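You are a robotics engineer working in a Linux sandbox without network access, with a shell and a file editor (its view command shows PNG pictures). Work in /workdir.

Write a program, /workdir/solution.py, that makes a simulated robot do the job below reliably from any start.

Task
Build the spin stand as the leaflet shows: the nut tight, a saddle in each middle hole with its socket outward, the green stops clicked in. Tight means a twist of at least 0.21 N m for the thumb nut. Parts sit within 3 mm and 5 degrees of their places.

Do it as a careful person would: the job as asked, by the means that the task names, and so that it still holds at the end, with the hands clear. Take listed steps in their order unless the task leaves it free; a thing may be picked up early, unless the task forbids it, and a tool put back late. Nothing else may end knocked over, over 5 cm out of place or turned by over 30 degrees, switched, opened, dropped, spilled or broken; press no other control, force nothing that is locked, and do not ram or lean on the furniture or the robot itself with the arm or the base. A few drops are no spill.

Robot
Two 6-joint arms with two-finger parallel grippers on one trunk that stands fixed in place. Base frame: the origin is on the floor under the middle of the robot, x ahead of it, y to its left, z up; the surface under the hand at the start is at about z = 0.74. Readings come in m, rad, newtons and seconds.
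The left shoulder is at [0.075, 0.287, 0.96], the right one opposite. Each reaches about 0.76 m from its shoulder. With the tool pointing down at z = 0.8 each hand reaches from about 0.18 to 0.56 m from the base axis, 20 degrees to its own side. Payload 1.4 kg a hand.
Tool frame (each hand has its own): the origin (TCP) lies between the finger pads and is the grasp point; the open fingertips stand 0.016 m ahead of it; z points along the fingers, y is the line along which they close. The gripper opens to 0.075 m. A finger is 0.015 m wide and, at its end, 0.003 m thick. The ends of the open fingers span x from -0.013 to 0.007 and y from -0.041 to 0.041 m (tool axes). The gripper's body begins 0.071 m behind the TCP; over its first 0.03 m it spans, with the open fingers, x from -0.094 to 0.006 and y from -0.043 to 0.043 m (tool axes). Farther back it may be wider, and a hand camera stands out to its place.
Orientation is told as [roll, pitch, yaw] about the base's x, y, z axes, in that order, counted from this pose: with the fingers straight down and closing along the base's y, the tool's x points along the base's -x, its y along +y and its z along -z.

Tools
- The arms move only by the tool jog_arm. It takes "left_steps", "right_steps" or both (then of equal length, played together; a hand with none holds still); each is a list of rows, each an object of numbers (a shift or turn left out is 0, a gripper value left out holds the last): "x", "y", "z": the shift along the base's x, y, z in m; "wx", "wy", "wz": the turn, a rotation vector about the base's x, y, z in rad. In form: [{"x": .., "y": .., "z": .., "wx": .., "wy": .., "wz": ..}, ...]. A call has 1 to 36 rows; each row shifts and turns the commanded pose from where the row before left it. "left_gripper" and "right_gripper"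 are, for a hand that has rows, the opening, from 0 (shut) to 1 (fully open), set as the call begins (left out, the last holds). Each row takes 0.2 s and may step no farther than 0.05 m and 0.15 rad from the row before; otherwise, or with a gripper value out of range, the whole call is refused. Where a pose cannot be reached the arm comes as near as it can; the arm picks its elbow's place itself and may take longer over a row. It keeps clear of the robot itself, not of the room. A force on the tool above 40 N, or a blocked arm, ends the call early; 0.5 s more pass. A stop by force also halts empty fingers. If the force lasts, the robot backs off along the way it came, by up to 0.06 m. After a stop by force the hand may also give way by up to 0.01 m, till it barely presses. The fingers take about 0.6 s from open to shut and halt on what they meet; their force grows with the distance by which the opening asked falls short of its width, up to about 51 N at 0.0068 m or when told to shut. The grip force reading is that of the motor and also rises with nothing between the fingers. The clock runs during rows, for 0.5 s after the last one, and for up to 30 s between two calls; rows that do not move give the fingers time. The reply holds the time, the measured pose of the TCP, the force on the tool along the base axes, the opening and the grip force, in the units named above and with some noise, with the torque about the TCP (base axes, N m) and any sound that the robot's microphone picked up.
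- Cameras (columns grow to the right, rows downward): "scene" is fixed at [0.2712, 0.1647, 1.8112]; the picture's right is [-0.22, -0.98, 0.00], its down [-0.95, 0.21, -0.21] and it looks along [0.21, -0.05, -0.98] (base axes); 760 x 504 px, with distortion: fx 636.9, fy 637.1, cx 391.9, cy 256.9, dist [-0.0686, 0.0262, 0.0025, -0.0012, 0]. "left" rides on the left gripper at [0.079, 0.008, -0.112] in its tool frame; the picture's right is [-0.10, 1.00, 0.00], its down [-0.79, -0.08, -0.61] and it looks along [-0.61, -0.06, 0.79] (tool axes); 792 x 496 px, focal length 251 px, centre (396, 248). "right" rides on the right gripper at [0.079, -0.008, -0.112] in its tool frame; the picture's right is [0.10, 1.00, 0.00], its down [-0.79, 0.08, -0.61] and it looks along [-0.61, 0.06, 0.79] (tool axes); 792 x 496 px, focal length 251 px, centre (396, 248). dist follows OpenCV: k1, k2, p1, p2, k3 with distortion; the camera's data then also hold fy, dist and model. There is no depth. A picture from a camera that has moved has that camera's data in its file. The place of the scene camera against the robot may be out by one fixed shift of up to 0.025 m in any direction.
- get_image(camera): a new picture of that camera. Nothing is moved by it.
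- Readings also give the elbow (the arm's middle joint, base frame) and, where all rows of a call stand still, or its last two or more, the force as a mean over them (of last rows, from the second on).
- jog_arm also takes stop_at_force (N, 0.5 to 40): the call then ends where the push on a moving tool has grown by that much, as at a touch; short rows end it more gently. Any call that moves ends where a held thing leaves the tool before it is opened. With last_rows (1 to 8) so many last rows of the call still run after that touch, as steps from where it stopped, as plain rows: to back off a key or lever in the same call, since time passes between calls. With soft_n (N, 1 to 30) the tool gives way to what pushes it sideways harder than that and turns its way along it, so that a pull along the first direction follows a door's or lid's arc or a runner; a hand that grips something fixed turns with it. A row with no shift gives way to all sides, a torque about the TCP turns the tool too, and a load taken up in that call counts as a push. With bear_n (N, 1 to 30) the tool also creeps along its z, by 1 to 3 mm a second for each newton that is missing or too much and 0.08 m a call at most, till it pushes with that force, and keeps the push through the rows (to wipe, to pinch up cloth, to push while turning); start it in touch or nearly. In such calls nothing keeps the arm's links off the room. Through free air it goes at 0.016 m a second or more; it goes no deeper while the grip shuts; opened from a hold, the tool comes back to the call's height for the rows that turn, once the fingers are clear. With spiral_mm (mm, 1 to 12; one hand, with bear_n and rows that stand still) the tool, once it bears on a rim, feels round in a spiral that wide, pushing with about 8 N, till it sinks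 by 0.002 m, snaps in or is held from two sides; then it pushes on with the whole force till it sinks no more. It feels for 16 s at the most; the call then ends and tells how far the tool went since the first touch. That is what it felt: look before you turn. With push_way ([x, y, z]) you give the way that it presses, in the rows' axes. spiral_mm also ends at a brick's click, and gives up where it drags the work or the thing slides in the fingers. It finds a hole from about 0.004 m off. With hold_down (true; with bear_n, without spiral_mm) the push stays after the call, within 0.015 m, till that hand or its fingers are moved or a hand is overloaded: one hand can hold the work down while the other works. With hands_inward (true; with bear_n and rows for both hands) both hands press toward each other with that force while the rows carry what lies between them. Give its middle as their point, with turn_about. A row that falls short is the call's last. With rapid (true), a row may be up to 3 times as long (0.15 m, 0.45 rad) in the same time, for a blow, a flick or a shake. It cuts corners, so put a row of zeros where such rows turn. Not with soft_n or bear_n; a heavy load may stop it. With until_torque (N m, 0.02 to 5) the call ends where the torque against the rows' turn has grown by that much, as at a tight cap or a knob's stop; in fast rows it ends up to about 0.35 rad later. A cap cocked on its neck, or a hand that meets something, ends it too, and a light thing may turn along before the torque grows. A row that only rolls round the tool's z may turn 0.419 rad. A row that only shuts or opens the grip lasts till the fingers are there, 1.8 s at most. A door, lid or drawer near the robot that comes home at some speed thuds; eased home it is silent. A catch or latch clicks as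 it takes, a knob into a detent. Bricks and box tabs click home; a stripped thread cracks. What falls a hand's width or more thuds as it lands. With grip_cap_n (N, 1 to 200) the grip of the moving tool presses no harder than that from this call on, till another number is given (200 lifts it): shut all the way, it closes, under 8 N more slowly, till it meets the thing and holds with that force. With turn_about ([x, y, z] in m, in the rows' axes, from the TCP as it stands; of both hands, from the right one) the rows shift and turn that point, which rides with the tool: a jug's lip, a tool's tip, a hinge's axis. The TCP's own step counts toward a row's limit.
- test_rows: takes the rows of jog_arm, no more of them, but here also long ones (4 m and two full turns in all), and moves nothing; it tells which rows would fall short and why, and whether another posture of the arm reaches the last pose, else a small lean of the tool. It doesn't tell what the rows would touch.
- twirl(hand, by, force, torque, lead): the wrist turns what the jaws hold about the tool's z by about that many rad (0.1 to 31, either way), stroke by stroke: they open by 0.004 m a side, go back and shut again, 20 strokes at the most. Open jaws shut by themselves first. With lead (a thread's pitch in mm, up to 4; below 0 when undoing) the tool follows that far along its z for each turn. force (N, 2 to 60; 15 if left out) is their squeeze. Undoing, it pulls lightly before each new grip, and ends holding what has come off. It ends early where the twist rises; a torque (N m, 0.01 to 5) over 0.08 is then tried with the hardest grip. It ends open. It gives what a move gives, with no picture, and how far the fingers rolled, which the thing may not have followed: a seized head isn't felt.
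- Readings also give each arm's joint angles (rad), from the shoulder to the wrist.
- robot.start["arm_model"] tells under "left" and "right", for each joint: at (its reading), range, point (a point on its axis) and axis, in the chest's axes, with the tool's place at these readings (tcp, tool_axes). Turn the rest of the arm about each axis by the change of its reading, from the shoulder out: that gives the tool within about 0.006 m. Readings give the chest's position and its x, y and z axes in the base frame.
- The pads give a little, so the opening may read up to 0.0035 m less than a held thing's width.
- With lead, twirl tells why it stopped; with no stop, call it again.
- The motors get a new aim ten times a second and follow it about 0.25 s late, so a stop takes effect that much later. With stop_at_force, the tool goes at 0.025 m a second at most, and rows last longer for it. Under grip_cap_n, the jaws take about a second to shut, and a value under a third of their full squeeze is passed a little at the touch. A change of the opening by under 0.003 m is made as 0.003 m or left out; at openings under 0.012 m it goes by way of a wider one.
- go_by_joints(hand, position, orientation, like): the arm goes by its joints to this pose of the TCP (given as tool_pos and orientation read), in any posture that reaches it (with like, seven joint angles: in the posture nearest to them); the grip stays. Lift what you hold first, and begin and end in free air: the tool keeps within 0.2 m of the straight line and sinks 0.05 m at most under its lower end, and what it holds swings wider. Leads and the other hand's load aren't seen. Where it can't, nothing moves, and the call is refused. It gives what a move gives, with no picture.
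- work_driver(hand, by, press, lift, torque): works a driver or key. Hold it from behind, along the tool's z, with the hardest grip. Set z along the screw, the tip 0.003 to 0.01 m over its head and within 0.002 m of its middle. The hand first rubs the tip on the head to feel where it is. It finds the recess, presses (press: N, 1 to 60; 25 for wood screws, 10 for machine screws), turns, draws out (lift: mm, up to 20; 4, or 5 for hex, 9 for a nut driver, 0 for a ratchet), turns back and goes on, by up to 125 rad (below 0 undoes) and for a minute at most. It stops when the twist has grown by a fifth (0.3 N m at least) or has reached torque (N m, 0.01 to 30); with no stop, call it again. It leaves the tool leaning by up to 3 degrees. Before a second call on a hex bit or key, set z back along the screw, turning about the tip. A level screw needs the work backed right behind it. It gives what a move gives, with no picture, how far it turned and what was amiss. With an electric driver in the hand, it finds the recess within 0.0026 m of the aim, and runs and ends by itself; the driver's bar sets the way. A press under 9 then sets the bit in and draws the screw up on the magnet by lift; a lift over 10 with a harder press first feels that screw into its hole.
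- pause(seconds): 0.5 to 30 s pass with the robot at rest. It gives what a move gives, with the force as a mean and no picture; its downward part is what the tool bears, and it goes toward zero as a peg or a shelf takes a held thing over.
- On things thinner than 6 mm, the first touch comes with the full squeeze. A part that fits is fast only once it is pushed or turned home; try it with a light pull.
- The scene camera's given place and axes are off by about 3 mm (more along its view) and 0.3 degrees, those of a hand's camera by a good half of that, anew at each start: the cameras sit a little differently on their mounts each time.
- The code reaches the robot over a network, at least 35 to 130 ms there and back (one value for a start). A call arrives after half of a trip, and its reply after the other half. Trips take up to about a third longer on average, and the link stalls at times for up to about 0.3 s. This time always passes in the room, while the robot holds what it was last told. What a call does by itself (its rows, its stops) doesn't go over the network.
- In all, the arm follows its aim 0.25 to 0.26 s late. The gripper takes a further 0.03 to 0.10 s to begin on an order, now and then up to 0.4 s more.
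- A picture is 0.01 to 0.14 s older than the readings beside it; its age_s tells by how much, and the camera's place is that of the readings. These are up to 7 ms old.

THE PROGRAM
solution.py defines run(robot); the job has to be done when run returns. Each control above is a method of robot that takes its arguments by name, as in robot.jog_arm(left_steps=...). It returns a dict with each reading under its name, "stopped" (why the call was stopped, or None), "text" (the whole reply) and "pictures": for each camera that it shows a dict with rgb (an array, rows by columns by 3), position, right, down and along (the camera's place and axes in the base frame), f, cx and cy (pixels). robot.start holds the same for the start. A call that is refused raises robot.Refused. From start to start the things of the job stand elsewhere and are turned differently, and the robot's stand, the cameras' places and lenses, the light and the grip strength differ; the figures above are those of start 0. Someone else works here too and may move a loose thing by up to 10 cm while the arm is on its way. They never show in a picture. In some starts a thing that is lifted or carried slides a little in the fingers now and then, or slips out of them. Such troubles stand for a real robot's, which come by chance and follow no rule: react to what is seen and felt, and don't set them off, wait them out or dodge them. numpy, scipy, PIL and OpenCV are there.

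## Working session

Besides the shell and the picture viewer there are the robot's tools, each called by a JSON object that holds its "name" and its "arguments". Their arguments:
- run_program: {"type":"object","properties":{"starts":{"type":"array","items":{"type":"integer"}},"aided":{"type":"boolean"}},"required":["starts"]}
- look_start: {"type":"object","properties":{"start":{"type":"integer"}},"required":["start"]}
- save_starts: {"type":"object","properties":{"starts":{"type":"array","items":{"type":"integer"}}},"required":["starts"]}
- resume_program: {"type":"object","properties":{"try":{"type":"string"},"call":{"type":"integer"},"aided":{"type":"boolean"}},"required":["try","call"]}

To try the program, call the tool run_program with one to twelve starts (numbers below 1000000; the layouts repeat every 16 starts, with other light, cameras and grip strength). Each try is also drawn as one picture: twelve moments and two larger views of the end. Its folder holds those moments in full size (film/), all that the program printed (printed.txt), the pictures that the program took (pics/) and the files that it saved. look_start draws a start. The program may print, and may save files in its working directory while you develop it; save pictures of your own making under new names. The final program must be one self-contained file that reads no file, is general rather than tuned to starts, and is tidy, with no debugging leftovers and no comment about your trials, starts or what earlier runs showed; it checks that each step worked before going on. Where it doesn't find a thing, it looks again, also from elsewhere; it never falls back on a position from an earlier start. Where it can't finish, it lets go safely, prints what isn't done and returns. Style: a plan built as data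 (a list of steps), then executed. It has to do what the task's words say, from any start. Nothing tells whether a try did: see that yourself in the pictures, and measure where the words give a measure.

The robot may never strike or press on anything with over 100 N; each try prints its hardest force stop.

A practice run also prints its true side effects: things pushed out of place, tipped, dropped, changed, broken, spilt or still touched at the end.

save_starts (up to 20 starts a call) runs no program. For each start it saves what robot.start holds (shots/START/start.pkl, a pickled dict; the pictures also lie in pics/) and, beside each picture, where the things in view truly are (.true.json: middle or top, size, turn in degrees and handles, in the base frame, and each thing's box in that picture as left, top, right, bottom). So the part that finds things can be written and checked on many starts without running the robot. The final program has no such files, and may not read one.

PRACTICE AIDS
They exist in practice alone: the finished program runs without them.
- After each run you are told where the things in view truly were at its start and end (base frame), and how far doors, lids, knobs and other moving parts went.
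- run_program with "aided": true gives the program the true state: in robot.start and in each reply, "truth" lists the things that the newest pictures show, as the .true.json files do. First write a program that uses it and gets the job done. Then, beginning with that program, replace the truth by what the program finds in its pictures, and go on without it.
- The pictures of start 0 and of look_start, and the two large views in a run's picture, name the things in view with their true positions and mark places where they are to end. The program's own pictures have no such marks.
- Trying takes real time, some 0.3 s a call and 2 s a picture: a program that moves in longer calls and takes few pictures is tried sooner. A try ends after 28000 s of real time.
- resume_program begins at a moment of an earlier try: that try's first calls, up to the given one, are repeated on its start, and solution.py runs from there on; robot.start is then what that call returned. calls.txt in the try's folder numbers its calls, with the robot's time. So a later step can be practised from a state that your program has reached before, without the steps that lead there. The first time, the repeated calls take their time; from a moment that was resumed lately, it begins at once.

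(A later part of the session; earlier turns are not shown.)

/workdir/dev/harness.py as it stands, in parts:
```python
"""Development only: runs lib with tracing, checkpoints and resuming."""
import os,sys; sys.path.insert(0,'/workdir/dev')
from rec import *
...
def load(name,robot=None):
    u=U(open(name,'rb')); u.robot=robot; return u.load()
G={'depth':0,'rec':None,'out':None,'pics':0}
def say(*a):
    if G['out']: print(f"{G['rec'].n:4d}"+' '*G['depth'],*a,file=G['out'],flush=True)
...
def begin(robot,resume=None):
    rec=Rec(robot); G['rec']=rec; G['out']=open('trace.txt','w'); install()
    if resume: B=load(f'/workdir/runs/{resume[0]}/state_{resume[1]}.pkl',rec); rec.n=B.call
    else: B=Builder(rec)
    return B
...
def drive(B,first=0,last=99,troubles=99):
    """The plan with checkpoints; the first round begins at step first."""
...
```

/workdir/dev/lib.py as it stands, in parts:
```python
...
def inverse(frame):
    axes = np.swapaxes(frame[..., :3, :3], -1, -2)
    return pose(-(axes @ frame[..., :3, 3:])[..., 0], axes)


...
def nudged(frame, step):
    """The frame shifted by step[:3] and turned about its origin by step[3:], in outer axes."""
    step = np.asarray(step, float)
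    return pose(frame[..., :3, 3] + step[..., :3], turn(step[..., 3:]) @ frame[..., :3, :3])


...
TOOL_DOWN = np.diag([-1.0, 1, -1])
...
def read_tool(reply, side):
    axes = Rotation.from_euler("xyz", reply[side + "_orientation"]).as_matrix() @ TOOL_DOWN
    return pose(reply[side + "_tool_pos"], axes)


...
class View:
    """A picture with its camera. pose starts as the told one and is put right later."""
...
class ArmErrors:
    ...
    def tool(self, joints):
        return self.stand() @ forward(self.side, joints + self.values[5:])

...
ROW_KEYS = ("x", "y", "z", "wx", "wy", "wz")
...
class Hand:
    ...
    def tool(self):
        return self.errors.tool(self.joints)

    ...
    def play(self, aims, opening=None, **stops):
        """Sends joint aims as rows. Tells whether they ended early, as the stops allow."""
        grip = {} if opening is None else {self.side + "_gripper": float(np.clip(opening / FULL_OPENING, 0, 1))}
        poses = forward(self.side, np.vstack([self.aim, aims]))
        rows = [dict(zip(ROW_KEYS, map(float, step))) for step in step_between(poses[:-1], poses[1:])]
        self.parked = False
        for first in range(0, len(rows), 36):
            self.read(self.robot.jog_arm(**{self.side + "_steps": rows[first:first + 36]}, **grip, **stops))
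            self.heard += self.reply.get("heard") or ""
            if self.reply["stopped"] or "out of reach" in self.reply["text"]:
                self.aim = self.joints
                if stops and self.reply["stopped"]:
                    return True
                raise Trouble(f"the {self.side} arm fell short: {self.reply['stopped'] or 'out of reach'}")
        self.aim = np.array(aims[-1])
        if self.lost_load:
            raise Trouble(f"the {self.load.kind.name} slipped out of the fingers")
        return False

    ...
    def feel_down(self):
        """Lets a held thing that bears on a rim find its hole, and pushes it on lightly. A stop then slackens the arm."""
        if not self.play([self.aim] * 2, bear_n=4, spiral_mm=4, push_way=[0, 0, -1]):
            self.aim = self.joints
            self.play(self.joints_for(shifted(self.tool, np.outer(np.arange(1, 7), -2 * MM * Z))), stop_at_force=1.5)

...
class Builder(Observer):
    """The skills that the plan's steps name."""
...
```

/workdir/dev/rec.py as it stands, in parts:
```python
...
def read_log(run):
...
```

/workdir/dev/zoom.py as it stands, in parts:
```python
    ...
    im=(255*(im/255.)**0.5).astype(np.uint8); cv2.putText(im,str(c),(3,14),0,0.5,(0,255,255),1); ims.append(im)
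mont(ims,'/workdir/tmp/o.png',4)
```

View /workdir/runs/039_start85/film.png

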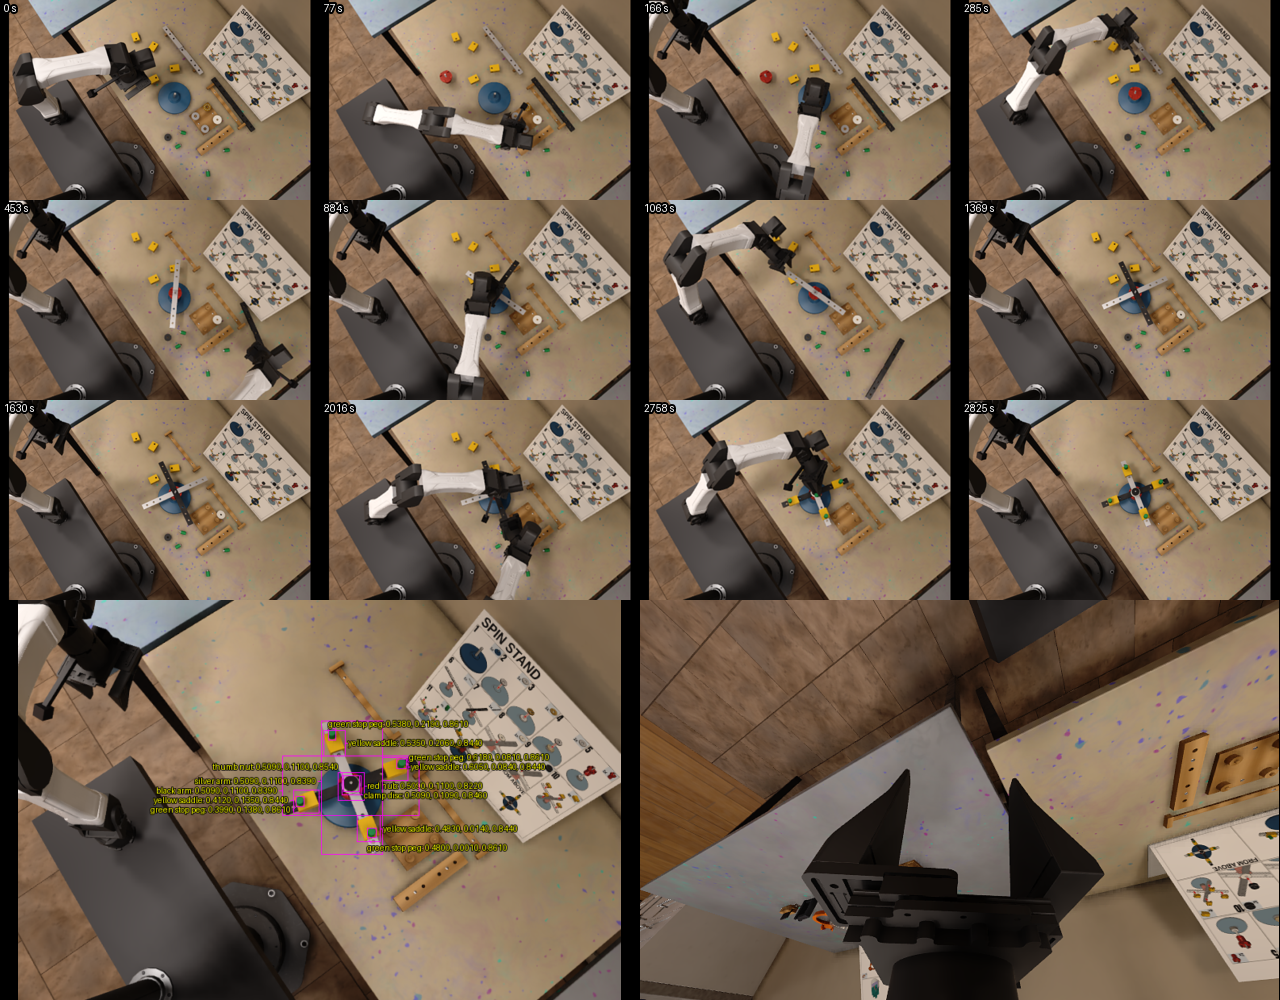

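```bash
cd /workdir && cat dev/rec.py | head -60; ls runs/039_start85/pics | grep png | sort -n | awk -F_ '$1>300 && $1<700' | tr '\n' ' '; cat runs/039_start85/pics/401_*.json 2>/dev/null | head -30; cat dev/sh.sh
```

```text
"""Development only: logs every call and its reply (pictures are saved by the tool itself)."""
import os; os.environ['OMP_NUM_THREADS']='1'; os.environ['OPENBLAS_NUM_THREADS']='1'
import pickle,time,copy
def strip(r):
    r=dict(r)
    if r.get('pictures'): r['pictures']={k:{a:b for a,b in c.items() if a!='rgb'} for k,c in r['pictures'].items()}
    return r
class Rec:
    def __init__(s,robot):
        s.r=robot; s.start=robot.start; s.Refused=robot.Refused; s.n=0; s.f=open('log.pkl','wb'); s.put('start',{},robot.start)
    def put(s,*a): pickle.dump((s.n,a[0],a[1],strip(a[2])),s.f); s.f.flush()
    def note(s,**kw): s.put('note',kw,{})
    def __getattr__(s,n):
        if n.startswith('_'): raise AttributeError(n)
        def f(**kw):
            s.n+=1; r=getattr(s.r,n)(**kw); s.put(n,kw,r); return r
        return f
    def __reduce__(s): return (type(None),())
def read_log(run):
    import glob
    out=[]; f=open(f'/workdir/runs/{run}/log.pkl','rb')
    while True:
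        try: out.append(pickle.load(f))
        except (EOFError,pickle.UnpicklingError): break
    files=sorted(glob.glob(f'/workdir/runs/{run}/pics/*.png'),key=lambda p:int(os.path.basename(p).split('_')[0]))
    for cam in ('scene','left','right'):
        F=[p for p in files if p.endswith(cam+'.png')]; C=[e[3]['pictures'][cam] for e in out if cam in (e[3].get('pictures') or {})]
        for p,c in zip(F[len(F)-len(C):],C): c['file']=p
    return out
def picture(run,entry,cam=None):
    import cv2
    n,name,kw,r=entry; cam=cam or kw['camera']; c=dict(r['pictures'][cam]); c['rgb']=cv2.imread(c['file'])[...,::-1].copy(); return c
302_right.png 306_right.png 308_right.png 311_right.png 313_right.png 319_left.png 321_left.png 323_left.png 331_left.png 334_right.png 336_right.png 338_right.png 340_right.png 343_right.png 347_right.png 349_right.png 351_right.png 353_right.png 355_right.png 358_right.png 362_right.png 365_right.png 367_right.png 369_right.png 371_right.png 374_right.png 378_right.png 381_right.png 383_right.png 385_right.png 387_right.png 389_right.png 393_right.png 396_right.png 398_right.png 400_right.png 402_right.png 404_right.png 406_right.png 408_right.png 412_right.png 414_right.png 416_right.png 418_right.png 420_right.png 425_scene.png 427_left.png 429_left.png 431_left.png 433_left.png 435_left.png 438_right.png 440_right.png 442_right.png 444_right.png 446_right.png 450_left.png 452_left.png 454_left.png 460_left.png 463_right.png 465_right.png 467_right.png 470_right.png 473_right.png 476_right.png 478_right.png 480_right.png 483_right.png 486_right.png 489_right.png 491_right.png 493_right.png 495_right.png 498_right.png 500_right.png 502_right.png 505_right.png 507_right.png 509_right.png 511_right.png 514_right.png 517_right.png 521_right.png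 523_right.png 525_right.png 527_right.png 529_right.png 531_right.png 533_right.png 536_right.png 538_right.png 540_right.png 543_right.png 545_right.png 550_scene.png 552_left.png 554_left.png 556_left.png 558_left.png 560_left.png 563_right.png 565_right.png 567_right.png 569_right.png 571_right.png 575_left.png 577_left.png 579_left.png 585_left.png 588_right.png 590_right.png 592_right.png 594_right.png 597_right.png 600_right.png 602_right.png 604_right.png 606_right.png 608_right.png 613_right.png 616_right.png 618_right.png 620_right.png 622_right.png 624_right.png 627_right.png 630_right.png 632_right.png 634_right.png 636_right.png 638_right.png 641_right.png 645_right.png 648_right.png 649_right.png 651_right.png 653_right.png 655_right.png 660_scene.png 662_left.png 664_left.png 666_left.png 668_left.png 670_left.png 673_right.png 675_right.png 677_right.png 679_right.png 681_right.png 684_right.png 686_right.png 689_right.png 691_right.png 695_scene.png 697_left.png 699_left.png #!/bin/bash
# sh.sh RUN FIRST LAST : a compact trace between two call numbers
awk -v a=$2 -v b=$3 '($1+0)>=a && ($1+0)<=b' /workdir/runs/$1/trace.txt | awk '/fit refit_carrier/{c++; if(c%2==1 && $0!~/ base /)next} /fit fit_held/{n++; if(n%2==0 && !full)next} {print}' full=$4 | sed -e 's/  */ /g' -e 's/ vs model.*//' -e 's/look \(left\|right\) hits/lk/' -e 's/fit fit_held/H/' -e 's/fit refit_carrier/C/' -e 's/fit fit_lying/L/' -e 's/\[ /[/g' -e 's/ Tz[-0-9.]*//' -e 's/align.sink_to/sink/' -e 's/glide_to.follow/glide/' | cut -c1-150
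```

```bash
cd /workdir && cat > dev/sheet.py <<'EOF'
"""sheet.py RUN n n n ... : contact sheet of pictures -> tmp/o.png"""
import sys,glob,cv2,numpy as np,os
run=sys.argv[1]; args=sys.argv[2:]
crop=None
if '-z' in args: args.remove('-z'); crop=True
ims=[]
for n in args:
    f=glob.glob(f'/workdir/runs/{run}/pics/{int(n):03d}_*.png')[0]; im=cv2.imread(f)
    if crop and 'scene' not in f: im=cv2.resize(im[90:340,196:596],(520,325),interpolation=cv2.INTER_CUBIC)
    else: im=cv2.resize(im,(520,325),interpolation=cv2.INTER_AREA)
    cv2.putText(im,os.path.basename(f),(4,16),0,0.55,(0,255,255),2); ims.append(im)
while len(ims)%3: ims.append(ims[0]*0)
cv2.imwrite('/workdir/tmp/o.png',np.vstack([np.hstack(ims[i:i+3]) for i in range(0,len(ims),3)]))
EOF
python3 dev/sheet.py 039_start85 343 347 355 358 362 371 374 378 389 393 408 412; sed -n '340,415p' runs/039_start85/calls.txt | awk '{printf "%s:%s:%s ", $1,$2,substr($4,1,3)}'
```

```text
340:636.2:get 341:639.1:jog 342:639.3:get 343:642.2:jog 344:642.4:get 345:645.2:jog 346:645.4:get 347:647.7:jog 348:647.8:get 349:661.2:jog 350:662.3:jog 351:662.5:get 352:666.9:jog 353:667.8:jog 354:667.9:get 355:670.8:jog 356:671.0:get 357:673.9:jog 358:674.0:get 359:677.0:jog 360:677.1:get 361:680.1:jog 362:680.2:get 363:683.1:jog 364:683.2:get 365:685.6:jog 366:685.8:get 367:702.9:jog 368:703.9:jog 369:704.0:get 370:707.2:jog 371:709.1:get 372:714.4:jog 373:714.5:get 374:717.4:jog 375:717.5:get 376:720.2:jog 377:720.4:get 378:722.1:jog 379:723.1:jog 380:724.7:jog 381:728.0:jog 382:728.1:get 383:731.2:jog 384:731.3:get 385:733.6:jog 386:733.8:get 387:735.9:jog 388:736.0:get 389:738.1:jog 390:738.2:get 391:741.0:jog 392:741.1:get 393:744.8:jog 394:747.9:jog 395:748.0:get 396:750.5:jog 397:750.6:get 398:752.8:jog 399:752.9:get 400:755.2:jog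 401:755.3:get 402:758.0:jog 403:758.1:get 404:761.9:jog 405:795.0:jog 406:795.1:get 407:798.1:jog 408:798.2:get 409:801.2:jog 410:801.3:get 411:803.5:jog 412:804.5:jog 413:808.1:jog 414:809.2:jog 415:810.6:jog 
```

View /workdir/tmp/o.png

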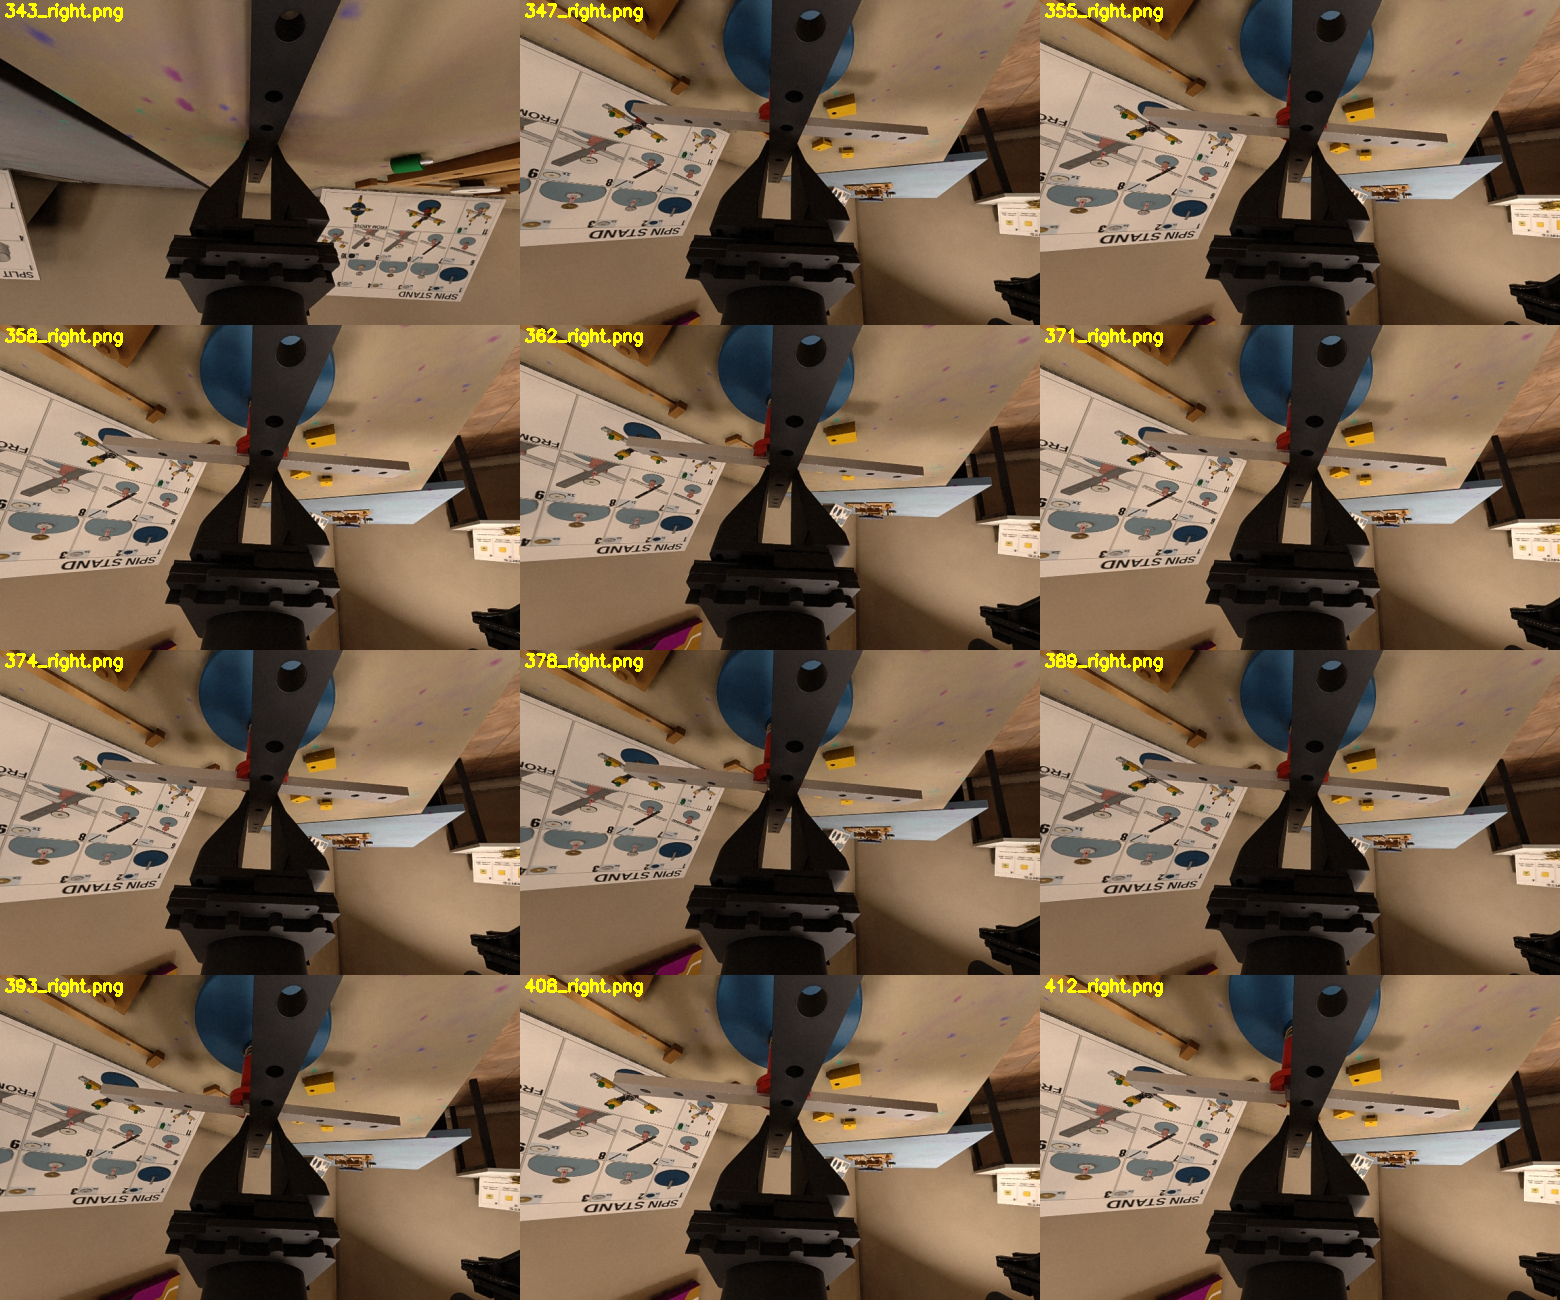

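```bash
cd /workdir && cat runs/039_start85/pics/343_right.json | tr -d ' \n' | cut -c1-700; echo; ls runs/039_start85/pics | head -12 | tr '\n' ' '; cat src/c_views.py | sed -n 1,60p; sed -n '/^def read_tool/,/^$/p' src/*.py; sed -n '/^class ArmErrors/,$p' src/b_kinematics.py; awk '{print $4}' runs/039_start85/calls.txt | sort | uniq -c
```

```text
{"position":[0.4096,-0.3693,0.8016],"right":[-0.0735,0.9934,-0.0876],"down":[0.2401,0.1029,0.9653],"along":[0.968,0.0499,-0.246],"f":250.6,"cx":396.0,"cy":248.0,"age_s":0.037}

000_left.json 000_left.png 000_right.json 000_right.png 000_scene.json 000_scene.png 003_scene.json 003_scene.png 005_left.json 005_left.png 008_left.json 008_left.png # ---------------------------------------------------------------- pictures

class View:
    """A picture with its camera. pose starts as the told one and is put right later."""

    def __init__(self, picture, side=None):
        self.rgb, self.side = picture["rgb"], side
        self.focal = np.array([picture["f"], picture.get("fy", picture["f"])])
        self.centre = np.array([picture["cx"], picture["cy"]]) - 0.5
        self.lens = picture.get("dist")
        axes = np.array([picture["right"], picture["down"], picture["along"]]).T
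        self.told = self.pose = pose(picture["position"], Rotation.from_matrix(axes).as_matrix())
        self.size = np.array(self.rgb.shape[1::-1])
        self.hidden = np.zeros(self.rgb.shape[:2], np.uint8)

    @property
    def place(self):
        return self.pose[:3, 3]

    def unmasked(self):
        view = copy.copy(self)
        view.hidden = np.zeros_like(self.hidden)
        return view

    def distort(self, slopes):
        if self.lens is None:
            return slopes
        k1, k2, p1, p2, k3 = self.lens
        x, y = slopes[..., 0], slopes[..., 1]
        r = x * x + y * y
        grow = 1 + r * (k1 + r * (k2 + r * k3))
        return np.stack([x * grow + 2 * p1 * x * y + p2 * (r + 2 * x * x),
                         y * grow + p1 * (r + 2 * y * y) + 2 * p2 * x * y], -1)

    def pixels(self, points):
        local = (np.asarray(points) - self.place) @ self.pose[:3, :3]
        slopes = local[..., :2] / np.maximum(local[..., 2:], 1e-3)
        return self.distort(slopes) * self.focal + self.centre

    def slopes(self, pixels):
        slopes = seen = (np.asarray(pixels) - self.centre) / self.focal
        for _ in range(0 if self.lens is None else 5):
            slopes = slopes + seen - self.distort(slopes)
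        return slopes

    def on_level(self, pixels, height=TABLE):
        return meet_level(self.pose, self.slopes(pixels), height)[0]

    def shows(self, pixels, border=2):
        """Whether pixels lie in the picture and aren't behind the camera's own gripper."""
        inside = ((pixels >= border) & (pixels < self.size - 1 - border)).all(-1)
        spot = np.clip(pixels + 0.5, 0, self.size - 1).astype(int)
        return inside & (self.hidden[spot[..., 1], spot[..., 0]] == 0)

    def tones(self, blur):
        """Logarithms of red over green, of blue over green, and of green."""
        logs = cv2.log(cv2.GaussianBlur(self.rgb.astype(np.float32), (0, 0), blur) + 6)
        return logs[..., 0] - logs[..., 1], logs[..., 2] - logs[..., 1], logs[..., 1].copy()


def read_tool(reply, side):
    axes = Rotation.from_euler("xyz", reply[side + "_orientation"]).as_matrix() @ TOOL_DOWN
    return pose(reply[side + "_tool_pos"], axes)

    509 get_image
    818 jog_arm
```

```bash
cd /workdir && python3 - <<'EOF'
import pickle,sys
sys.path.insert(0,'dev')
from rec import *
L=read_log('035_start68')
print({k:(v if k not in('pictures','arm_model','text') else '...') for k,v in L[0][3].items()})
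print(L[0][3]['pictures']['left'])
for e in L[1:6]: print(e[0],e[1],list(e[3].keys()))
EOF
head -30 runs/039_start85/calls.txt | awk '{printf "%s:%s ", $1,substr($4,1,3)}'; echo; ls runs/039_start85/pics | grep png | sort -n | head -20 | tr '\n' ' '
```

```text
{'stopped': None, 'text': '...', 'time': 0.0, 'left_tool_pos': [0.2868, 0.1745, 0.9967], 'left_orientation': [0.002, -0.009, -0.009], 'left_force': [-1.0, 0.9, 0.1], 'left_torque': [-0.03, 0.01, 0.01], 'left_opening': 0.075, 'left_grasp_force': 0.1, 'left_joint angles': [0.438, 0.096, 0.0, 1.658, 1.382, 1.576, 0.429], 'left_elbow': [0.1009, 0.2809, 1.2229], 'right_tool_pos': [0.3196, -0.101, 0.9614], 'right_orientation': [0.002, -0.009, 0.01], 'right_force': [-0.2, -0.1, 0.7], 'right_torque': [0.0, 0.02, 0.04], 'right_opening': 0.075, 'right_grasp_force': 0.0, 'right_joint angles': [0.583, 0.346, 0.0, 1.492, 1.297, 1.574, 0.572], 'right_elbow': [0.151, -0.2399, 1.2078], 'chest position': [0.0001, 0.0001, 0.9602], 'chest axes': [[1.0, 0.0, 0.0], [0.0, 1.0, 0.0], [0.0, 0.0, 1.0]], 'pictures': '...', 'arm_model': '...'}
{'position': array([0.2066, 0.183 , 1.1085]), 'right': array([0.1067, 0.9943, 0.0028]), 'down': array([ 0.7809, -0.0856,  0.6187]), 'along': array([ 0.6154, -0.0639, -0.7856]), 'f': 250.6, 'cx': 396.0, 'cy': 248.0, 'age_s': 0.023, 'file': '/workdir/runs/035_start68/pics/000_left.png'}
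1 jog_arm ['stopped', 'text', 'time', 'left_tool_pos', 'left_orientation', 'left_force', 'left_torque', 'left_opening', 'left_grasp_force', 'left_joint angles', 'left_elbow', 'right_tool_pos', 'right_orientation', 'right_force', 'right_torque', 'right_opening', 'right_grasp_force', 'right_joint angles', 'right_elbow', "left joints allow a turn about the tool's z of", 'chest position', 'chest axes', 'pictures']
2 jog_arm ['stopped', 'text', 'time', 'left_tool_pos', 'left_orientation', 'left_force', 'left_torque', 'left_opening', 'left_grasp_force', 'left_joint angles', 'left_elbow', 'right_tool_pos', 'right_orientation', 'right_force', 'right_torque', 'right_opening', 'right_grasp_force', 'right_joint angles', 'right_elbow', "right joints allow a turn about the tool's z of", 'chest position', 'chest axes', 'pictures']
3 get_image ['stopped', 'text', 'taken', 'pictures']
4 jog_arm ['stopped', 'text', 'time', 'left_tool_pos', 'left_orientation', 'left_force', 'left_torque', 'left_opening', 'left_grasp_force', 'left_joint angles', 'left_elbow', 'right_tool_pos', 'right_orientation', 'right_force', 'right_torque', 'right_opening', 'right_grasp_force', 'right_joint angles', 'right_elbow', "left joints allow a turn about the tool's z of", 'chest position', 'chest axes', 'pictures']
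5 get_image ['stopped', 'text', 'taken', 'pictures']
1:jog 2:jog 3:get 4:jog 5:get 6:jog 7:get 8:jog 9:get 10:jog 11:get 12:jog 13:get 14:jog 15:jog 16:get 17:jog 18:get 19:jog 20:get 21:jog 22:get 23:jog 24:get 25:jog 26:jog 27:get 28:jog 29:get 30:jog 
000_left.png 000_right.png 000_scene.png 003_scene.png 005_left.png 008_left.png 010_left.png 012_left.png 015_left.png 019_right.png 021_right.png 024_right.png 026_right.png 029_right.png 033_left.png 035_left.png 038_left.png 042_left.png 049_left.png 051_left.png 
```

{"name": "save_starts", "arguments": {"starts": [85,90]}}

```text
shots/85: start.pkl, pics/000_scene.true.json, pics/000_right.true.json, pics/000_left.true.json
shots/90: start.pkl, pics/000_scene.true.json, pics/000_right.true.json, pics/000_left.true.json
```

```bash
cd /workdir && cat src/b_kinematics.py | sed -n '60,110p'; sed -n '/^def step_between/,/^def /p;/^def nudged/,/^def /p' src/a_geometry.py; grep -n "class ArmErrors" -A45 src/d_mapping.py | head -70; cat src/f_seats.py
```

```text
def joint_room(side, joints):
    """How far the joints may turn till a range ends, or the camera nears the forearm, or the wrist the trunk."""
    swing, lift, elbow, pitch, roll, spin = np.moveaxis(joints, -1, 0)
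    x, y = CAMERA_ON_WRIST[0] * np.cos(spin), CAMERA_ON_WRIST[0] * np.sin(spin)
    y, z = y * np.cos(roll) - CAMERA_ON_WRIST[2] * np.sin(roll), y * np.sin(roll) + CAMERA_ON_WRIST[2] * np.cos(roll)
    z = z + LINKS[3, 2]
    camera = np.stack([x * np.cos(pitch) + z * np.sin(pitch), y, z * np.cos(pitch) - x * np.sin(pitch)], -1)
    nearest = np.clip(camera @ LINKS[2] / (LINKS[2] @ LINKS[2]), -1, 0)[..., None] * LINKS[2]
    out = LINKS[0, 0] + length(LINKS[1]) * np.sin(lift) + length(LINKS[2]) * np.sin(lift + elbow + STRAIGHT)
    wrist = np.hypot(SHOULDER[side][0] + out * np.cos(swing), 0.7 * (SHOULDER[side][1] + out * np.sin(swing)))
    return np.min([(np.minimum(joints - JOINT_RANGE[:, 0], JOINT_RANGE[:, 1] - joints) * ROOM_WEIGHTS).min(-1) - 0.02,
                   (length(camera - nearest) - 0.055) / 0.12, (wrist - 0.215) / 0.22], 0)


def within_range(side, joints):
    """Joint angles kept off their ends. The tool leans outward, about its TCP, where the wrist is at its end."""
    low, high = JOINT_RANGE[:, 0] + (0.02, 0.02, 0.06, 0.02, 0.02, 0.02), JOINT_RANGE[:, 1] - 0.02
    tool = forward(side, joints)
    for _ in range(4):
        excess = np.maximum(joints[..., 3:4] - high[3], 0)
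        if excess.any():
            tool = pose(tool[..., :3, 3], turn(-0.8 * excess * link_frames(side, joints)[1][..., 3, :]) @ tool[..., :3, :3])
            joints = solve_joints(side, tool)
    lack = np.maximum(low[2] - np.maximum(joints[..., 2:3], -STRAIGHT), 0)
    return np.clip(joints - lack * (0, 0.49, 0, 0.51, 0, 0), low, high)


def tool_axes(yaw, lean=0.0, roll=0.0):
    """The tool heading along yaw, its fingers leaning that way by lean and sideways by roll."""
    return (turn(np.multiply.outer(yaw, Z)) @ turn(np.multiply.outer(roll, X))
            @ turn(np.multiply.outer(-lean, Y)) @ TOOL_DOWN)


def way_up(tool):
    """The steepest way up along the fingers' faces."""
    return unit(Z - tool[2, 1] * tool[:3, 1])


def read_tool(reply, side):
    axes = Rotation.from_euler("xyz", reply[side + "_orientation"]).as_matrix() @ TOOL_DOWN
    return pose(reply[side + "_tool_pos"], axes)


def nudged(frame, step):
    """The frame shifted by step[:3] and turned about its origin by step[3:], in outer axes."""
    step = np.asarray(step, float)
    return pose(frame[..., :3, 3] + step[..., :3], turn(step[..., 3:]) @ frame[..., :3, :3])


def shifted(frame, shift):
def step_between(start, end):
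    """The step that nudges one frame onto another."""
    spin = turn_vector(end[..., :3, :3] @ np.swapaxes(start[..., :3, :3], -1, -2))
    return np.concatenate([end[..., :3, 3] - start[..., :3, 3], spin], -1)


def cross_matrix(vector):
3:class ArmErrors:
4-    """What lies between an arm's readings and its true pose, learnt from its pictures.
5-
6-    The errors are a shift (3) and a tilt (2) of the shoulder and an offset of each joint (6).
7-    """
8-    FIRST = np.array([0.012, 0.012, 0.003, 0.008, 0.025, 0.02, 0.02, 0.02, 0.05, 0.05, 0.05])
9-    DRIFT = np.array([0, 0, 0, 0, 0, 0.001, 0.001, 0.0015, 0.003, 0.003, 0.003])
10-
11-    def __init__(self, side, told_eye):
12-        self.side, self.told_eye, self.eye = side, told_eye, told_eye
13-        self.values, self.doubt = np.zeros(11), np.diag(self.FIRST ** 2)
14-        self.play, self.last_joints = spread(1.5 * MM, 0.006), None
15-
16-    def stand(self):
17-        tilt = turn(np.r_[self.values[3:5], 0])
18-        return pose(SHOULDER[self.side] + self.values[:3] - tilt @ SHOULDER[self.side], tilt)
19-
20-    def tool(self, joints):
21-        return self.stand() @ forward(self.side, joints + self.values[5:])
22-
23-    def joints(self, tool):
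24-        return solve_joints(self.side, inverse(self.stand()) @ tool) - self.values[5:]
25-
26-    def joints_of(self, view):
27-        return solve_joints(self.side, view.told @ inverse(self.told_eye))
28-
29-    def camera(self, joints):
30-        """The camera's pose and its derivatives by the errors."""
31-        camera = self.tool(joints) @ self.eye
32-        by_stand = np.eye(6)
33-        by_stand[:3, 3:] = -cross_matrix(camera[:3, 3] - SHOULDER[self.side])
34-        by_joints = jacobian(self.side, joints + self.values[5:], carry(inverse(self.stand()), camera[:3, 3]))
35-        return camera, np.hstack([by_stand[:, :5], by_joints])
36-
37-    def expect(self, joints):
38-        """The camera's likely pose and its covariance after a move to these readings."""
39-        way = 0 if self.last_joints is None else length(joints - self.last_joints)
40-        self.doubt = self.doubt + np.diag(self.DRIFT ** 2) * (min(way, 2) + 0.05)
41-        self.last_joints = joints
42-        camera, slope = self.camera(joints)
43-        return camera, slope @ self.doubt @ slope.T + self.play
44-
45-    def learn(self, joints, found, firmness):
46-        """Takes in a camera pose that was found from expect() and evidence of that firmness."""
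47-        start = self.values
48-        for _ in range(3):
@dataclass
class Seat:
    """Where a kind belongs: at one of some poses on a carrier. It engages from travel above them.

    drop is how far above them it may be let go; below zero, how much room the fingers need to spare.
    A thing that is seen up to slack above them counts as in place, or has only to be clicked in.
    """
    kind: Kind
    carriers: tuple
    poses: np.ndarray
    travel: float
    drop: float = 6.5 * MM
    slack: float = 5.5 * MM
    clicks: bool = False

    def drop_of(self, thing):
        return 11 * MM if self.kind is None and thing.kind in ARMS else self.drop


def sits(step, slack):
    """Whether a thing that is seen this step off its pose is in place."""
    return length(step[:2]) < 3.5 * MM and abs(step[2]) < slack and length(step[3:]) < 0.13


def any_yaw(x, height, degrees=10):
    return flat_pose(np.array([x, 0, height]) * MM, np.array(steps_of(degrees, 360)))


SNUG = 3.2 * MM
LOWER_RING_SEAT = Seat(RING, (BASE,), any_yaw(0, 30), 54 * MM)
CAGE_SEAT = Seat(CAGE, (BASE,), any_yaw(0, 34), 48 * MM)
UPPER_RING_SEAT = Seat(RING, (BASE,), any_yaw(0, 40), 44 * MM)
HUB_SEAT = Seat(HUB, (BASE,), any_yaw(0, 44), 40 * MM)
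SILVER_SEAT = Seat(SILVER_ARM, (HUB,), any_yaw(0, 50, 90), 27 * MM, 9.5 * MM, 4 * MM)
BLACK_SEAT = Seat(BLACK_ARM, (SILVER_ARM,), any_yaw(0, 0, 90)[1::2], 22 * MM, 9.5 * MM, 4 * MM)
DISC_SEAT = Seat(DISC, (HUB,), any_yaw(0, 60), 17 * MM)
NUT_SEAT = Seat(NUT, (HUB,), any_yaw(0, 71.5), 5.5 * MM, slack=SNUG)
SADDLE_SEAT = Seat(SADDLE, ARMS,
                   flat_pose(np.array([[100, 0, 10 - SADDLE_LEG], [-100, 0, 10 - SADDLE_LEG]]) * MM, np.array([0, np.pi])),
                   SADDLE_LEG * MM, slack=4.5 * MM)
PEG_SEAT = Seat(PEG, (SADDLE,), any_yaw(13, 10.5), 8.2 * MM, -1.5 * MM, 9 * MM, clicks=True)
SEATS = (LOWER_RING_SEAT, CAGE_SEAT, UPPER_RING_SEAT, HUB_SEAT, SILVER_SEAT, BLACK_SEAT, DISC_SEAT, NUT_SEAT, SADDLE_SEAT,
         PEG_SEAT)
ON_TABLE = Seat(None, (), None, 10 * MM)
```

```bash
cd /workdir && cat > dev/replay.py <<'EOF'
"""replay.py RUN [last_call] : plays the pictures of a run of the final file through the traced lib -> runs/RUNr/"""
import sys,os,glob,json,pickle; sys.path.insert(0,'/workdir/dev')
from harness import *
import cv2
from scipy.spatial.transform import Rotation
run=sys.argv[1]; last=int(sys.argv[2]) if len(sys.argv)>2 else 10**6
src=f'/workdir/runs/{run}'; out=src+'r'; os.makedirs(out,exist_ok=True); os.chdir(out)
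if not os.path.exists('pics'): os.symlink(src+'/pics','pics')
calls=[l.split()[3] for l in open(src+'/calls.txt')]
files=sorted([f for f in glob.glob(src+'/pics/*.png') if not os.path.basename(f).startswith('000')],key=lambda p:int(os.path.basename(p).split('_')[0]))
assert len(files)==calls.count('get_image'),(len(files),calls.count('get_image'))
it=iter(files); pic=[next(it) if c=='get_image' else None for c in calls]
def cam(f): return f.rsplit('_',1)[1][:-4]
def data(f,rgb=True):
    d=json.load(open(f[:-4]+'.json')); d['rgb']=cv2.imread(f)[...,::-1].copy() if rgb else np.zeros((2,2,3),np.uint8); return d
class Play:
    Refused=RuntimeError
    def __init__(s):
        s.start=pickle.load(open(f'/workdir/shots/{run.split("start")[1]}/start.pkl','rb')); s.i=0
        s.tool={k:read_tool(s.start,k) for k in('left','right')}; s.open={k:0.075 for k in s.tool}; s.width=0
        s.eye={k:inverse(s.tool[k])@View(s.start['pictures'][k]).told for k in s.tool}
    def reply(s,stopped=None):
        r={'stopped':stopped,'text':''}
        for k,T in s.tool.items():
            r.update({k+'_tool_pos':T[:3,3],k+'_orientation':Rotation.from_matrix(T[:3,:3]@TOOL_DOWN.T).as_euler('xyz'),k+'_opening':s.open[k],k+'_force':[0,0,0],k+'_torque':[0,0,0]})
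        return r
    def jog_arm(s,**kw):
        k='left' if 'left_steps' in kw else 'right'
        if s.i<len(calls) and calls[s.i]!='get_image': s.i+=1
        else: say('   (extra jog)')
        G['rec'].n=s.i
        for row in kw[k+'_steps']: s.tool[k]=nudged(s.tool[k],[row[q] for q in ROW_KEYS])
        if k+'_gripper' in kw: s.open[k]=max(kw[k+'_gripper']*0.075,s.width-0.001 if kw[k+'_gripper']==0 else 0)
        if s.i<len(calls) and pic[s.i] and cam(pic[s.i])==k: s.tool[k]=View(data(pic[s.i],False)).told@inverse(s.eye[k])
        return s.reply('felt' if 'spiral_mm' in kw and pic[s.i] else None)
    def pause(s,**kw):
        if calls[s.i]=='pause': s.i+=1
        return s.reply()
    def get_image(s,camera):
        if s.i>=min(last,len(calls)): raise Enough
        while calls[s.i]!='get_image': s.i+=1; say('   (skipped',calls[s.i-1],')')
        f=pic[s.i]; s.i+=1; G['rec'].n=s.i
        if cam(f)!=camera: say('DIVERGED',f,camera); print('DIVERGED at',s.i,f,camera); raise Enough
        d=data(f)
        if camera in s.tool: s.tool[camera]=View(d).told@inverse(s.eye[camera])
        return {'pictures':{camera:d},'stopped':None,'text':''}
R=Play(); B=begin(R)
r0=Builder.reach
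def reach(s,move): R.width=0; r0(s,move); R.width=move.width or 0
Builder.reach=reach
drive(B,troubles=99)
EOF
cd dev && time python3 replay.py 039_start85 720; cd ..; grep -E "TROUBLE|SURPRISE|ERROR|DIVERGED|=== state|skipped|extra jog" runs/039_start85r/trace.txt | sed 's/  */ /g' | cut -c1-70 | tr '\n' '|'
```

```text
Trouble with the upper bearing ring: the bearing ring can't be set down as it is held
Trouble with freeing the hands: the left hand doesn't get to its goal
DIVERGED at 145 /workdir/runs/039_start85/pics/171_left.png scene
 25 === state survey0 at call 25 cpu 29| 34 (skipped jog_arm )| 54 === state m1 at call 54 cpu 35| 80 (skipped jog_arm )| 80 (skipped jog_arm )| 80 (skipped jog_arm )| 86 (extra jog)| 86 === state m2 at call 86 cpu 37| 96 (skipped jog_arm )| 111 SURPRISE the bearing ring has missed its place| 112 (extra jog)| 112 SURPRISE the bearing ring has slid in the fingers| 114 (skipped jog_arm )| 115 SURPRISE the bearing ring has slid in the fingers| 115 TROUBLE the bearing ring can't be set down as it is held| 115 === state t1 at call 115 cpu 39| 116 (skipped jog_arm )| 116 (skipped jog_arm )| 122 (extra jog)| 131 SURPRISE the left hand doesn't get to its goal| 131 === state t2 at call 131 cpu 40| 136 (extra jog)| 139 (skipped jog_arm )| 139 (skipped jog_arm )| 139 (skipped jog_arm )| 145 (extra jog)| 145 (extra jog)| 145 (extra jog)| 145 DIVERGED /workdir/runs/039_start85/pics/171_left.png scene|
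real	0m40.950s
user	0m40.213s
sys	0m1.109s
```

```bash
cd /workdir && dev/sh.sh 039_start85r 26 112 | grep -v "^ *[0-9]* [HCL] " | cut -c1-120 | head -150
```

```text
 26 travel.follow l rows27 trail[-3.3 0.2 3.9] F[0 0 0] open50.0
 26 align left . [1.0 0.0 9.5] 2
 27 lk 42/46 sd0.40 tool [528.3 -19.5 93.5] y-150 l-28 r0
 28 sink l rows12 trail[2.0 0.6 1.1] F[0 0 0] open50.0
 29 lk 20/20 sd0.43 tool [534.1 -16.9 43.9] y-150 l-29 r-0
 30 sink l rows10 trail[-0.2 -0.3 1.4] F[0 0 0] open50.0
 31 lk 19/20 sd0.41 tool [531.5 -19.1 42.1] y-150 l-28 r0
 31 -> [531.2 -19.2 40.4] y-150 l-28 r-0
 32 glide l rows5 trail[-0.1 -0.1 0.7] F[0 0 0] open50.0
 33 take.set_opening l rows1 trail[-0.1 -0.1 0.7] F[0 0 0] open35.0
 33 find_grip left [-1.1 0.0 -726.5] y-153 l-25 r14
 34 (skipped jog_arm )
 35 lk 15/16 sd0.41 tool [532.4 -20.8 29.5] y-150 l-28 r0
 35 -> [1.0 -0.0 -726.5] y-153 l-26 r14
 36 glide l rows4 trail[1.5 -0.9 -0.7] F[0 0 0] open35.0
 36 -> left
 36 set_down left bearing ring base@[511 110 0] [0.0 0.0 -710.0] y-120 l180 r0 0.005 0
 36 go left [510.8 116.7 112.1] y90 l-28 r0 0.035
 38 travel.follow l rows61 trail[-1.6 0.4 0.0] F[0 0 0] open35.0
 38 align left . [1.0 -0.0 13.5] 3
 39 lk 22/31 sd0.65 tool [509.0 117.2 111.9] y89 l-27 r0
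 40 sink l rows9 trail[1.2 0.8 -1.9] F[0 0 0] open35.0
 41 lk 22/32 sd0.54 tool [512.8 119.3 100.4] y91 l-28 r1
 42 sink l rows8 trail[0.6 -0.1 0.5] F[0 0 0] open35.0
 43 lk 21/32 sd0.50 tool [511.5 116.6 100.1] y90 l-28 r0
 44 sink l rows9 trail[-1.0 -0.2 -0.7] F[0 0 0] open35.0
 45 lk 22/31 sd0.47 tool [509.8 116.5 98.8] y90 l-28 r1
 45 -> [510.7 116.3 99.8] y90 l-28 r1
 45 slip_on left [510.7 116.3 99.8] y90 l-28 r1 bearing ring base@[511 109 0] [0.0 0.0 -710.0] y-120 l180 r0 0.005
 46 glide l rows7 trail[-0.7 -0.1 -0.5] F[0 0 0] open35.0
 47 glide l rows4 trail[-0.7 -0.1 -0.5] F[0 0 0] open35.0
 48 glide l rows5 trail[-0.7 -0.1 -0.5] F[0 0 0] open35.0
 49 glide l rows6 trail[-0.7 -0.1 -0.5] F[0 0 0] open35.0
 50 glide l rows6 trail[0.0 -0.2 3.6] F[0 0 0] open35.0
 51 lk 21/31 sd0.43 tool [510.6 116.3 48.9] y90 l-29 r1
 51 -> True
 51 let_go left 0.007
 52 let_go.set_opening l rows1 trail[0.0 -0.2 3.6] F[0 0 0] open43.0
 53 glide l rows5 trail[0.3 -1.7 -3.1] F[0 0 0] open43.0
 53 check_seated left bearing ring@[511 109 30] 0.0055 base@[511 109 0]
 54 lk 20/30 sd0.45 tool [510.7 114.6 70.7] y89 l-29 r0
 54 offset_of . bearing ring@[511 109 30] .
 54 fit fit_mounted bearing ring q0.92 n73 d[-0.3 0.3 3.3]mm [0.0 -0.0 -0.0]deg
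 54 fit fit_mounted bearing ring q0.95 n76 d[-0.3 0.1 -1.0]mm [-0.2 0.1 -0.0]deg
 54 -> [-0.3 0.3 3.3]mm [0.0 -0.0 -0.0]deg
 54 === state m1 at call 54 cpu 35
 54 === step 4 the ball cage
 54 mount ball cage
 54 fetch ball cage
 54 take [right ball cage@[604 -15 18] [599.0 -16.3 31.1] y20 l40 r-0 open50 turn0 c3.7]
 54 reach [right ball cage@[604 -15 18] [599.0 -16.3 31.1] y20 l40 r-0 open50 turn0 c3.7]
 54 go right [599.0 -16.3 111.1] y20 l40 r-0 0.05
 55 travel.follow l rows16 trail[0.4 -1.7 -3.0] F[0 0 0] open43.0
 56 travel.follow r rows19 trail[-7.2 1.2 3.2] F[0 0 0] open50.0
 56 align right . [1.0 0.0 9.5] 2
 57 lk 14/15 sd0.71 tool [591.0 -14.6 113.1] y21 l39 r-0
 58 sink r rows14 trail[2.8 1.7 0.4] F[0 0 0] open50.0
 59 lk 5/7 sd0.59 tool [601.4 -13.5 43.4] y20 l40 r0
 60 sink r rows10 trail[-0.4 -0.9 -1.8] F[0 0 0] open50.0
 61 lk 0/7 sd1.09 tool [598.6 -17.9 38.4] y20 l40 r0
 62 sink r rows10 trail[0.6 0.3 0.4] F[0 0 0] open50.0
 63 lk 0/7 sd1.11 tool [599.8 -16.3 40.6] y20 l40 r0
 63 -> [598.9 -16.8 40.1] y20 l40 r-0
 64 glide r rows5 trail[0.4 0.2 0.3] F[0 0 0] open50.0
 65 take.set_opening r rows1 trail[1.2 -0.0 -0.7] F[0 0 0] open35.0
 65 find_grip right [4.2 0.0 -726.7] y16 l-39 r13
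 66 lk 0/5 sd1.18 tool [600.1 -16.8 30.3] y20 l40 r0
 66 -> [3.5 -0.0 -727.0] y16 l-39 r13
 67 glide r rows4 trail[1.2 -0.0 -0.7] F[0 0 0] open35.0
 67 -> right
 67 set_down right ball cage base@[511 109 0] [0.0 0.0 -706.0] y20 l180 r0 0.005 0
 67 go right [506.5 105.5 110.8] y40 l40 r0 0.035
 68 travel.follow r rows11 trail[-0.8 -4.8 -3.3] F[0 0 0] open35.0
 68 align right . [3.5 -0.0 13.0] 3
 69 lk 12/15 sd0.63 tool [506.4 99.8 106.5] y38 l39 r0
 70 sink r rows11 trail[1.0 2.6 1.1] F[0 0 0] open35.0
 71 lk 14/16 sd0.56 tool [506.0 109.0 103.2] y42 l40 r0
 72 sink r rows10 trail[1.3 0.9 1.3] F[0 0 0] open35.0
 73 lk 13/15 sd0.55 tool [506.9 106.8 100.3] y40 l40 r1
 74 sink r rows10 trail[-0.4 0.4 -0.7] F[0 0 0] open35.0
 75 lk 17/18 sd0.50 tool [505.2 105.9 97.8] y40 l40 r1
 75 -> [505.9 105.2 98.4] y40 l40 r0
 75 slip_on right [505.9 105.2 98.4] y40 l40 r0 ball cage base@[510 109 0] [0.0 0.0 -706.0] y20 l180 r0 0.005
 76 glide r rows7 trail[0.8 0.8 10.1] F[0 0 0] open35.0
 77 lk 15/18 sd0.50 tool [506.8 105.7 99.1] y40 l40 r0
 78 slip_on.feel_down r rows2 trail[0.8 0.8 10.1] F[0 0 0] open35.0
 79 slip_on.feel_down r rows6 trail[0.0 0.0 -0.0] F[0 0 0] open35.0
 80 (skipped jog_arm )
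 80 (skipped jog_arm )
 80 (skipped jog_arm )
 83 lk 8/14 sd0.56 tool [506.8 105.1 50.5] y40 l40 r1
 83 -> True
 83 let_go right 0.007
 84 let_go.set_opening r rows1 trail[0.3 -1.1 -37.0] F[0 0 0] open43.0
 85 glide r rows5 trail[2.6 -0.2 -43.8] F[0 0 0] open43.0
 86 (extra jog)
 85 glide r rows6 trail[2.6 -0.2 -43.8] F[0 0 0] open43.0
 85 check_seated right ball cage@[510 109 34] 0.0055 base@[510 109 0]
 86 lk 9/13 sd0.57 tool [509.3 105.0 71.6] y40 l40 r0
 86 offset_of . ball cage@[510 109 34] .
 86 fit fit_mounted ball cage q0.73 n90 d[-0.1 0.3 0.9]mm [0.0 -0.3 -0.0]deg
 86 fit fit_mounted ball cage q0.75 n92 d[-0.4 -0.1 -5.8]mm [-0.1 -0.5 0.0]deg
 86 -> [-0.1 0.3 0.9]mm [0.0 -0.3 -0.0]deg
 86 === state m2 at call 86 cpu 37
 86 === step 5 the upper bearing ring
 86 mount bearing ring
 86 fetch bearing ring
 86 take [left bearing ring@[535 -87 19] [532.1 -84.1 31.7] y-40 l32 r-0 open50 turn0 c3.1]
 86 reach [left bearing ring@[535 -87 19] [532.1 -84.1 31.7] y-40 l32 r-0 open50 turn0 c3.1]
 86 go left [532.1 -84.1 71.7] y-40 l32 r-0 0.05
 87 travel.follow r rows21 trail[2.6 0.5 -43.7] F[0 0 0] open43.0
 88 travel.follow l rows22 trail[-1.7 3.5 3.5] F[0 0 0] open50.0
 88 align left . [1.0 0.0 9.5] 2
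 89 lk 31/37 sd0.43 tool [527.5 -83.1 74.5] y-42 l31 r1
 90 sink l rows11 trail[1.2 -1.0 -2.0] F[0 0 0] open50.0
 91 lk 22/24 sd0.39 tool [534.8 -81.8 41.6] y-38 l32 r0
 92 sink l rows10 trail[0.4 0.1 -0.8] F[0 0 0] open50.0
 93 lk 23/28 sd0.37 tool [532.4 -83.0 40.1] y-40 l32 r-0
 93 -> [531.7 -83.6 41.2] y-40 l32 r-0
 94 glide l rows4 trail[0.2 0.1 -0.4] F[0 0 0] open50.0
 95 take.set_opening l rows1 trail[0.2 0.1 -0.4] F[0 0 0] open35.0
 95 find_grip left [3.4 0.0 -726.7] y-35 l-27 r-20
 96 (skipped jog_arm )
 97 lk 19/25 sd0.36 tool [535.0 -85.8 31.4] y-40 l33 r-0
 97 -> [6.9 0.0 -729.2] y-35 l-28 r-21
 98 glide l rows4 trail[3.1 -2.3 -0.8] F[0 0 0] open35.0
 98 -> left
 98 set_down left bearing ring base@[510 109 0] [0.0 0.0 -700.0] y10 l180 r0 0.0025 0
 98 go left [510.4 109.1 113.5] y-30 l33 r-0 0.035
 99 travel.follow l rows16 trail[-1.5 -1.6 -1.4] F[0 0 0] open35.0
 99 align left . [6.9 0.0 10.8] 3
 100 lk 32/44 sd0.51 tool [507.6 107.2 112.1] y-30 l32 r-0
 101 sink l rows11 trail[1.7 -0.0 2.5] F[0 0 0] open35.0
 102 lk 24/32 sd0.51 tool [511.8 111.3 107.1] y-30 l34 r0
 103 sink l rows10 trail[-0.2 0.6 0.5] F[0 0 0] open35.0
 104 lk 27/36 sd0.45 tool [509.8 111.0 100.7] y-30 l34 r0
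 105 sink l rows10 trail[0.2 -0.1 0.8] F[0 0 0] open35.0
 106 lk 25/34 sd0.44 tool [510.0 110.3 101.3] y-30 l34 r0
 106 -> [509.7 109.5 100.2] y-30 l34 r0
 106 slip_on left [509.7 109.5 100.2] y-30 l34 r0 bearing ring base@[510 110 0] [0.0 0.0 -700.0] y10 l180 r0 0.0025
 107 glide l rows7 trail[0.1 0.0 11.4] F[0 0 0] open35.0
 108 lk 24/33 sd0.44 tool [510.0 109.6 102.3] y-30 l34 r0
 109 slip_on.feel_down l rows2 trail[0.0 0.0 0.0] F[0 0 0] open35.0 stopped=felt
 110 lk 27/34 sd0.43 tool [510.0 109.3 97.0] y-30 l34 r0
 110 -> False
 111 glide l rows5 trail[-1.2 5.0 -52.8] F[0 0 0] open35.0
 111 SURPRISE the bearing ring has missed its place
 111 set_down left bearing ring base@[510 110 0] [0.0 0.0 -700.0] y30 l180 r0 0.0025 0
 111 go left [506.4 110.2 113.3] y-10 l38 r0 0.035
 112 (extra jog)
```

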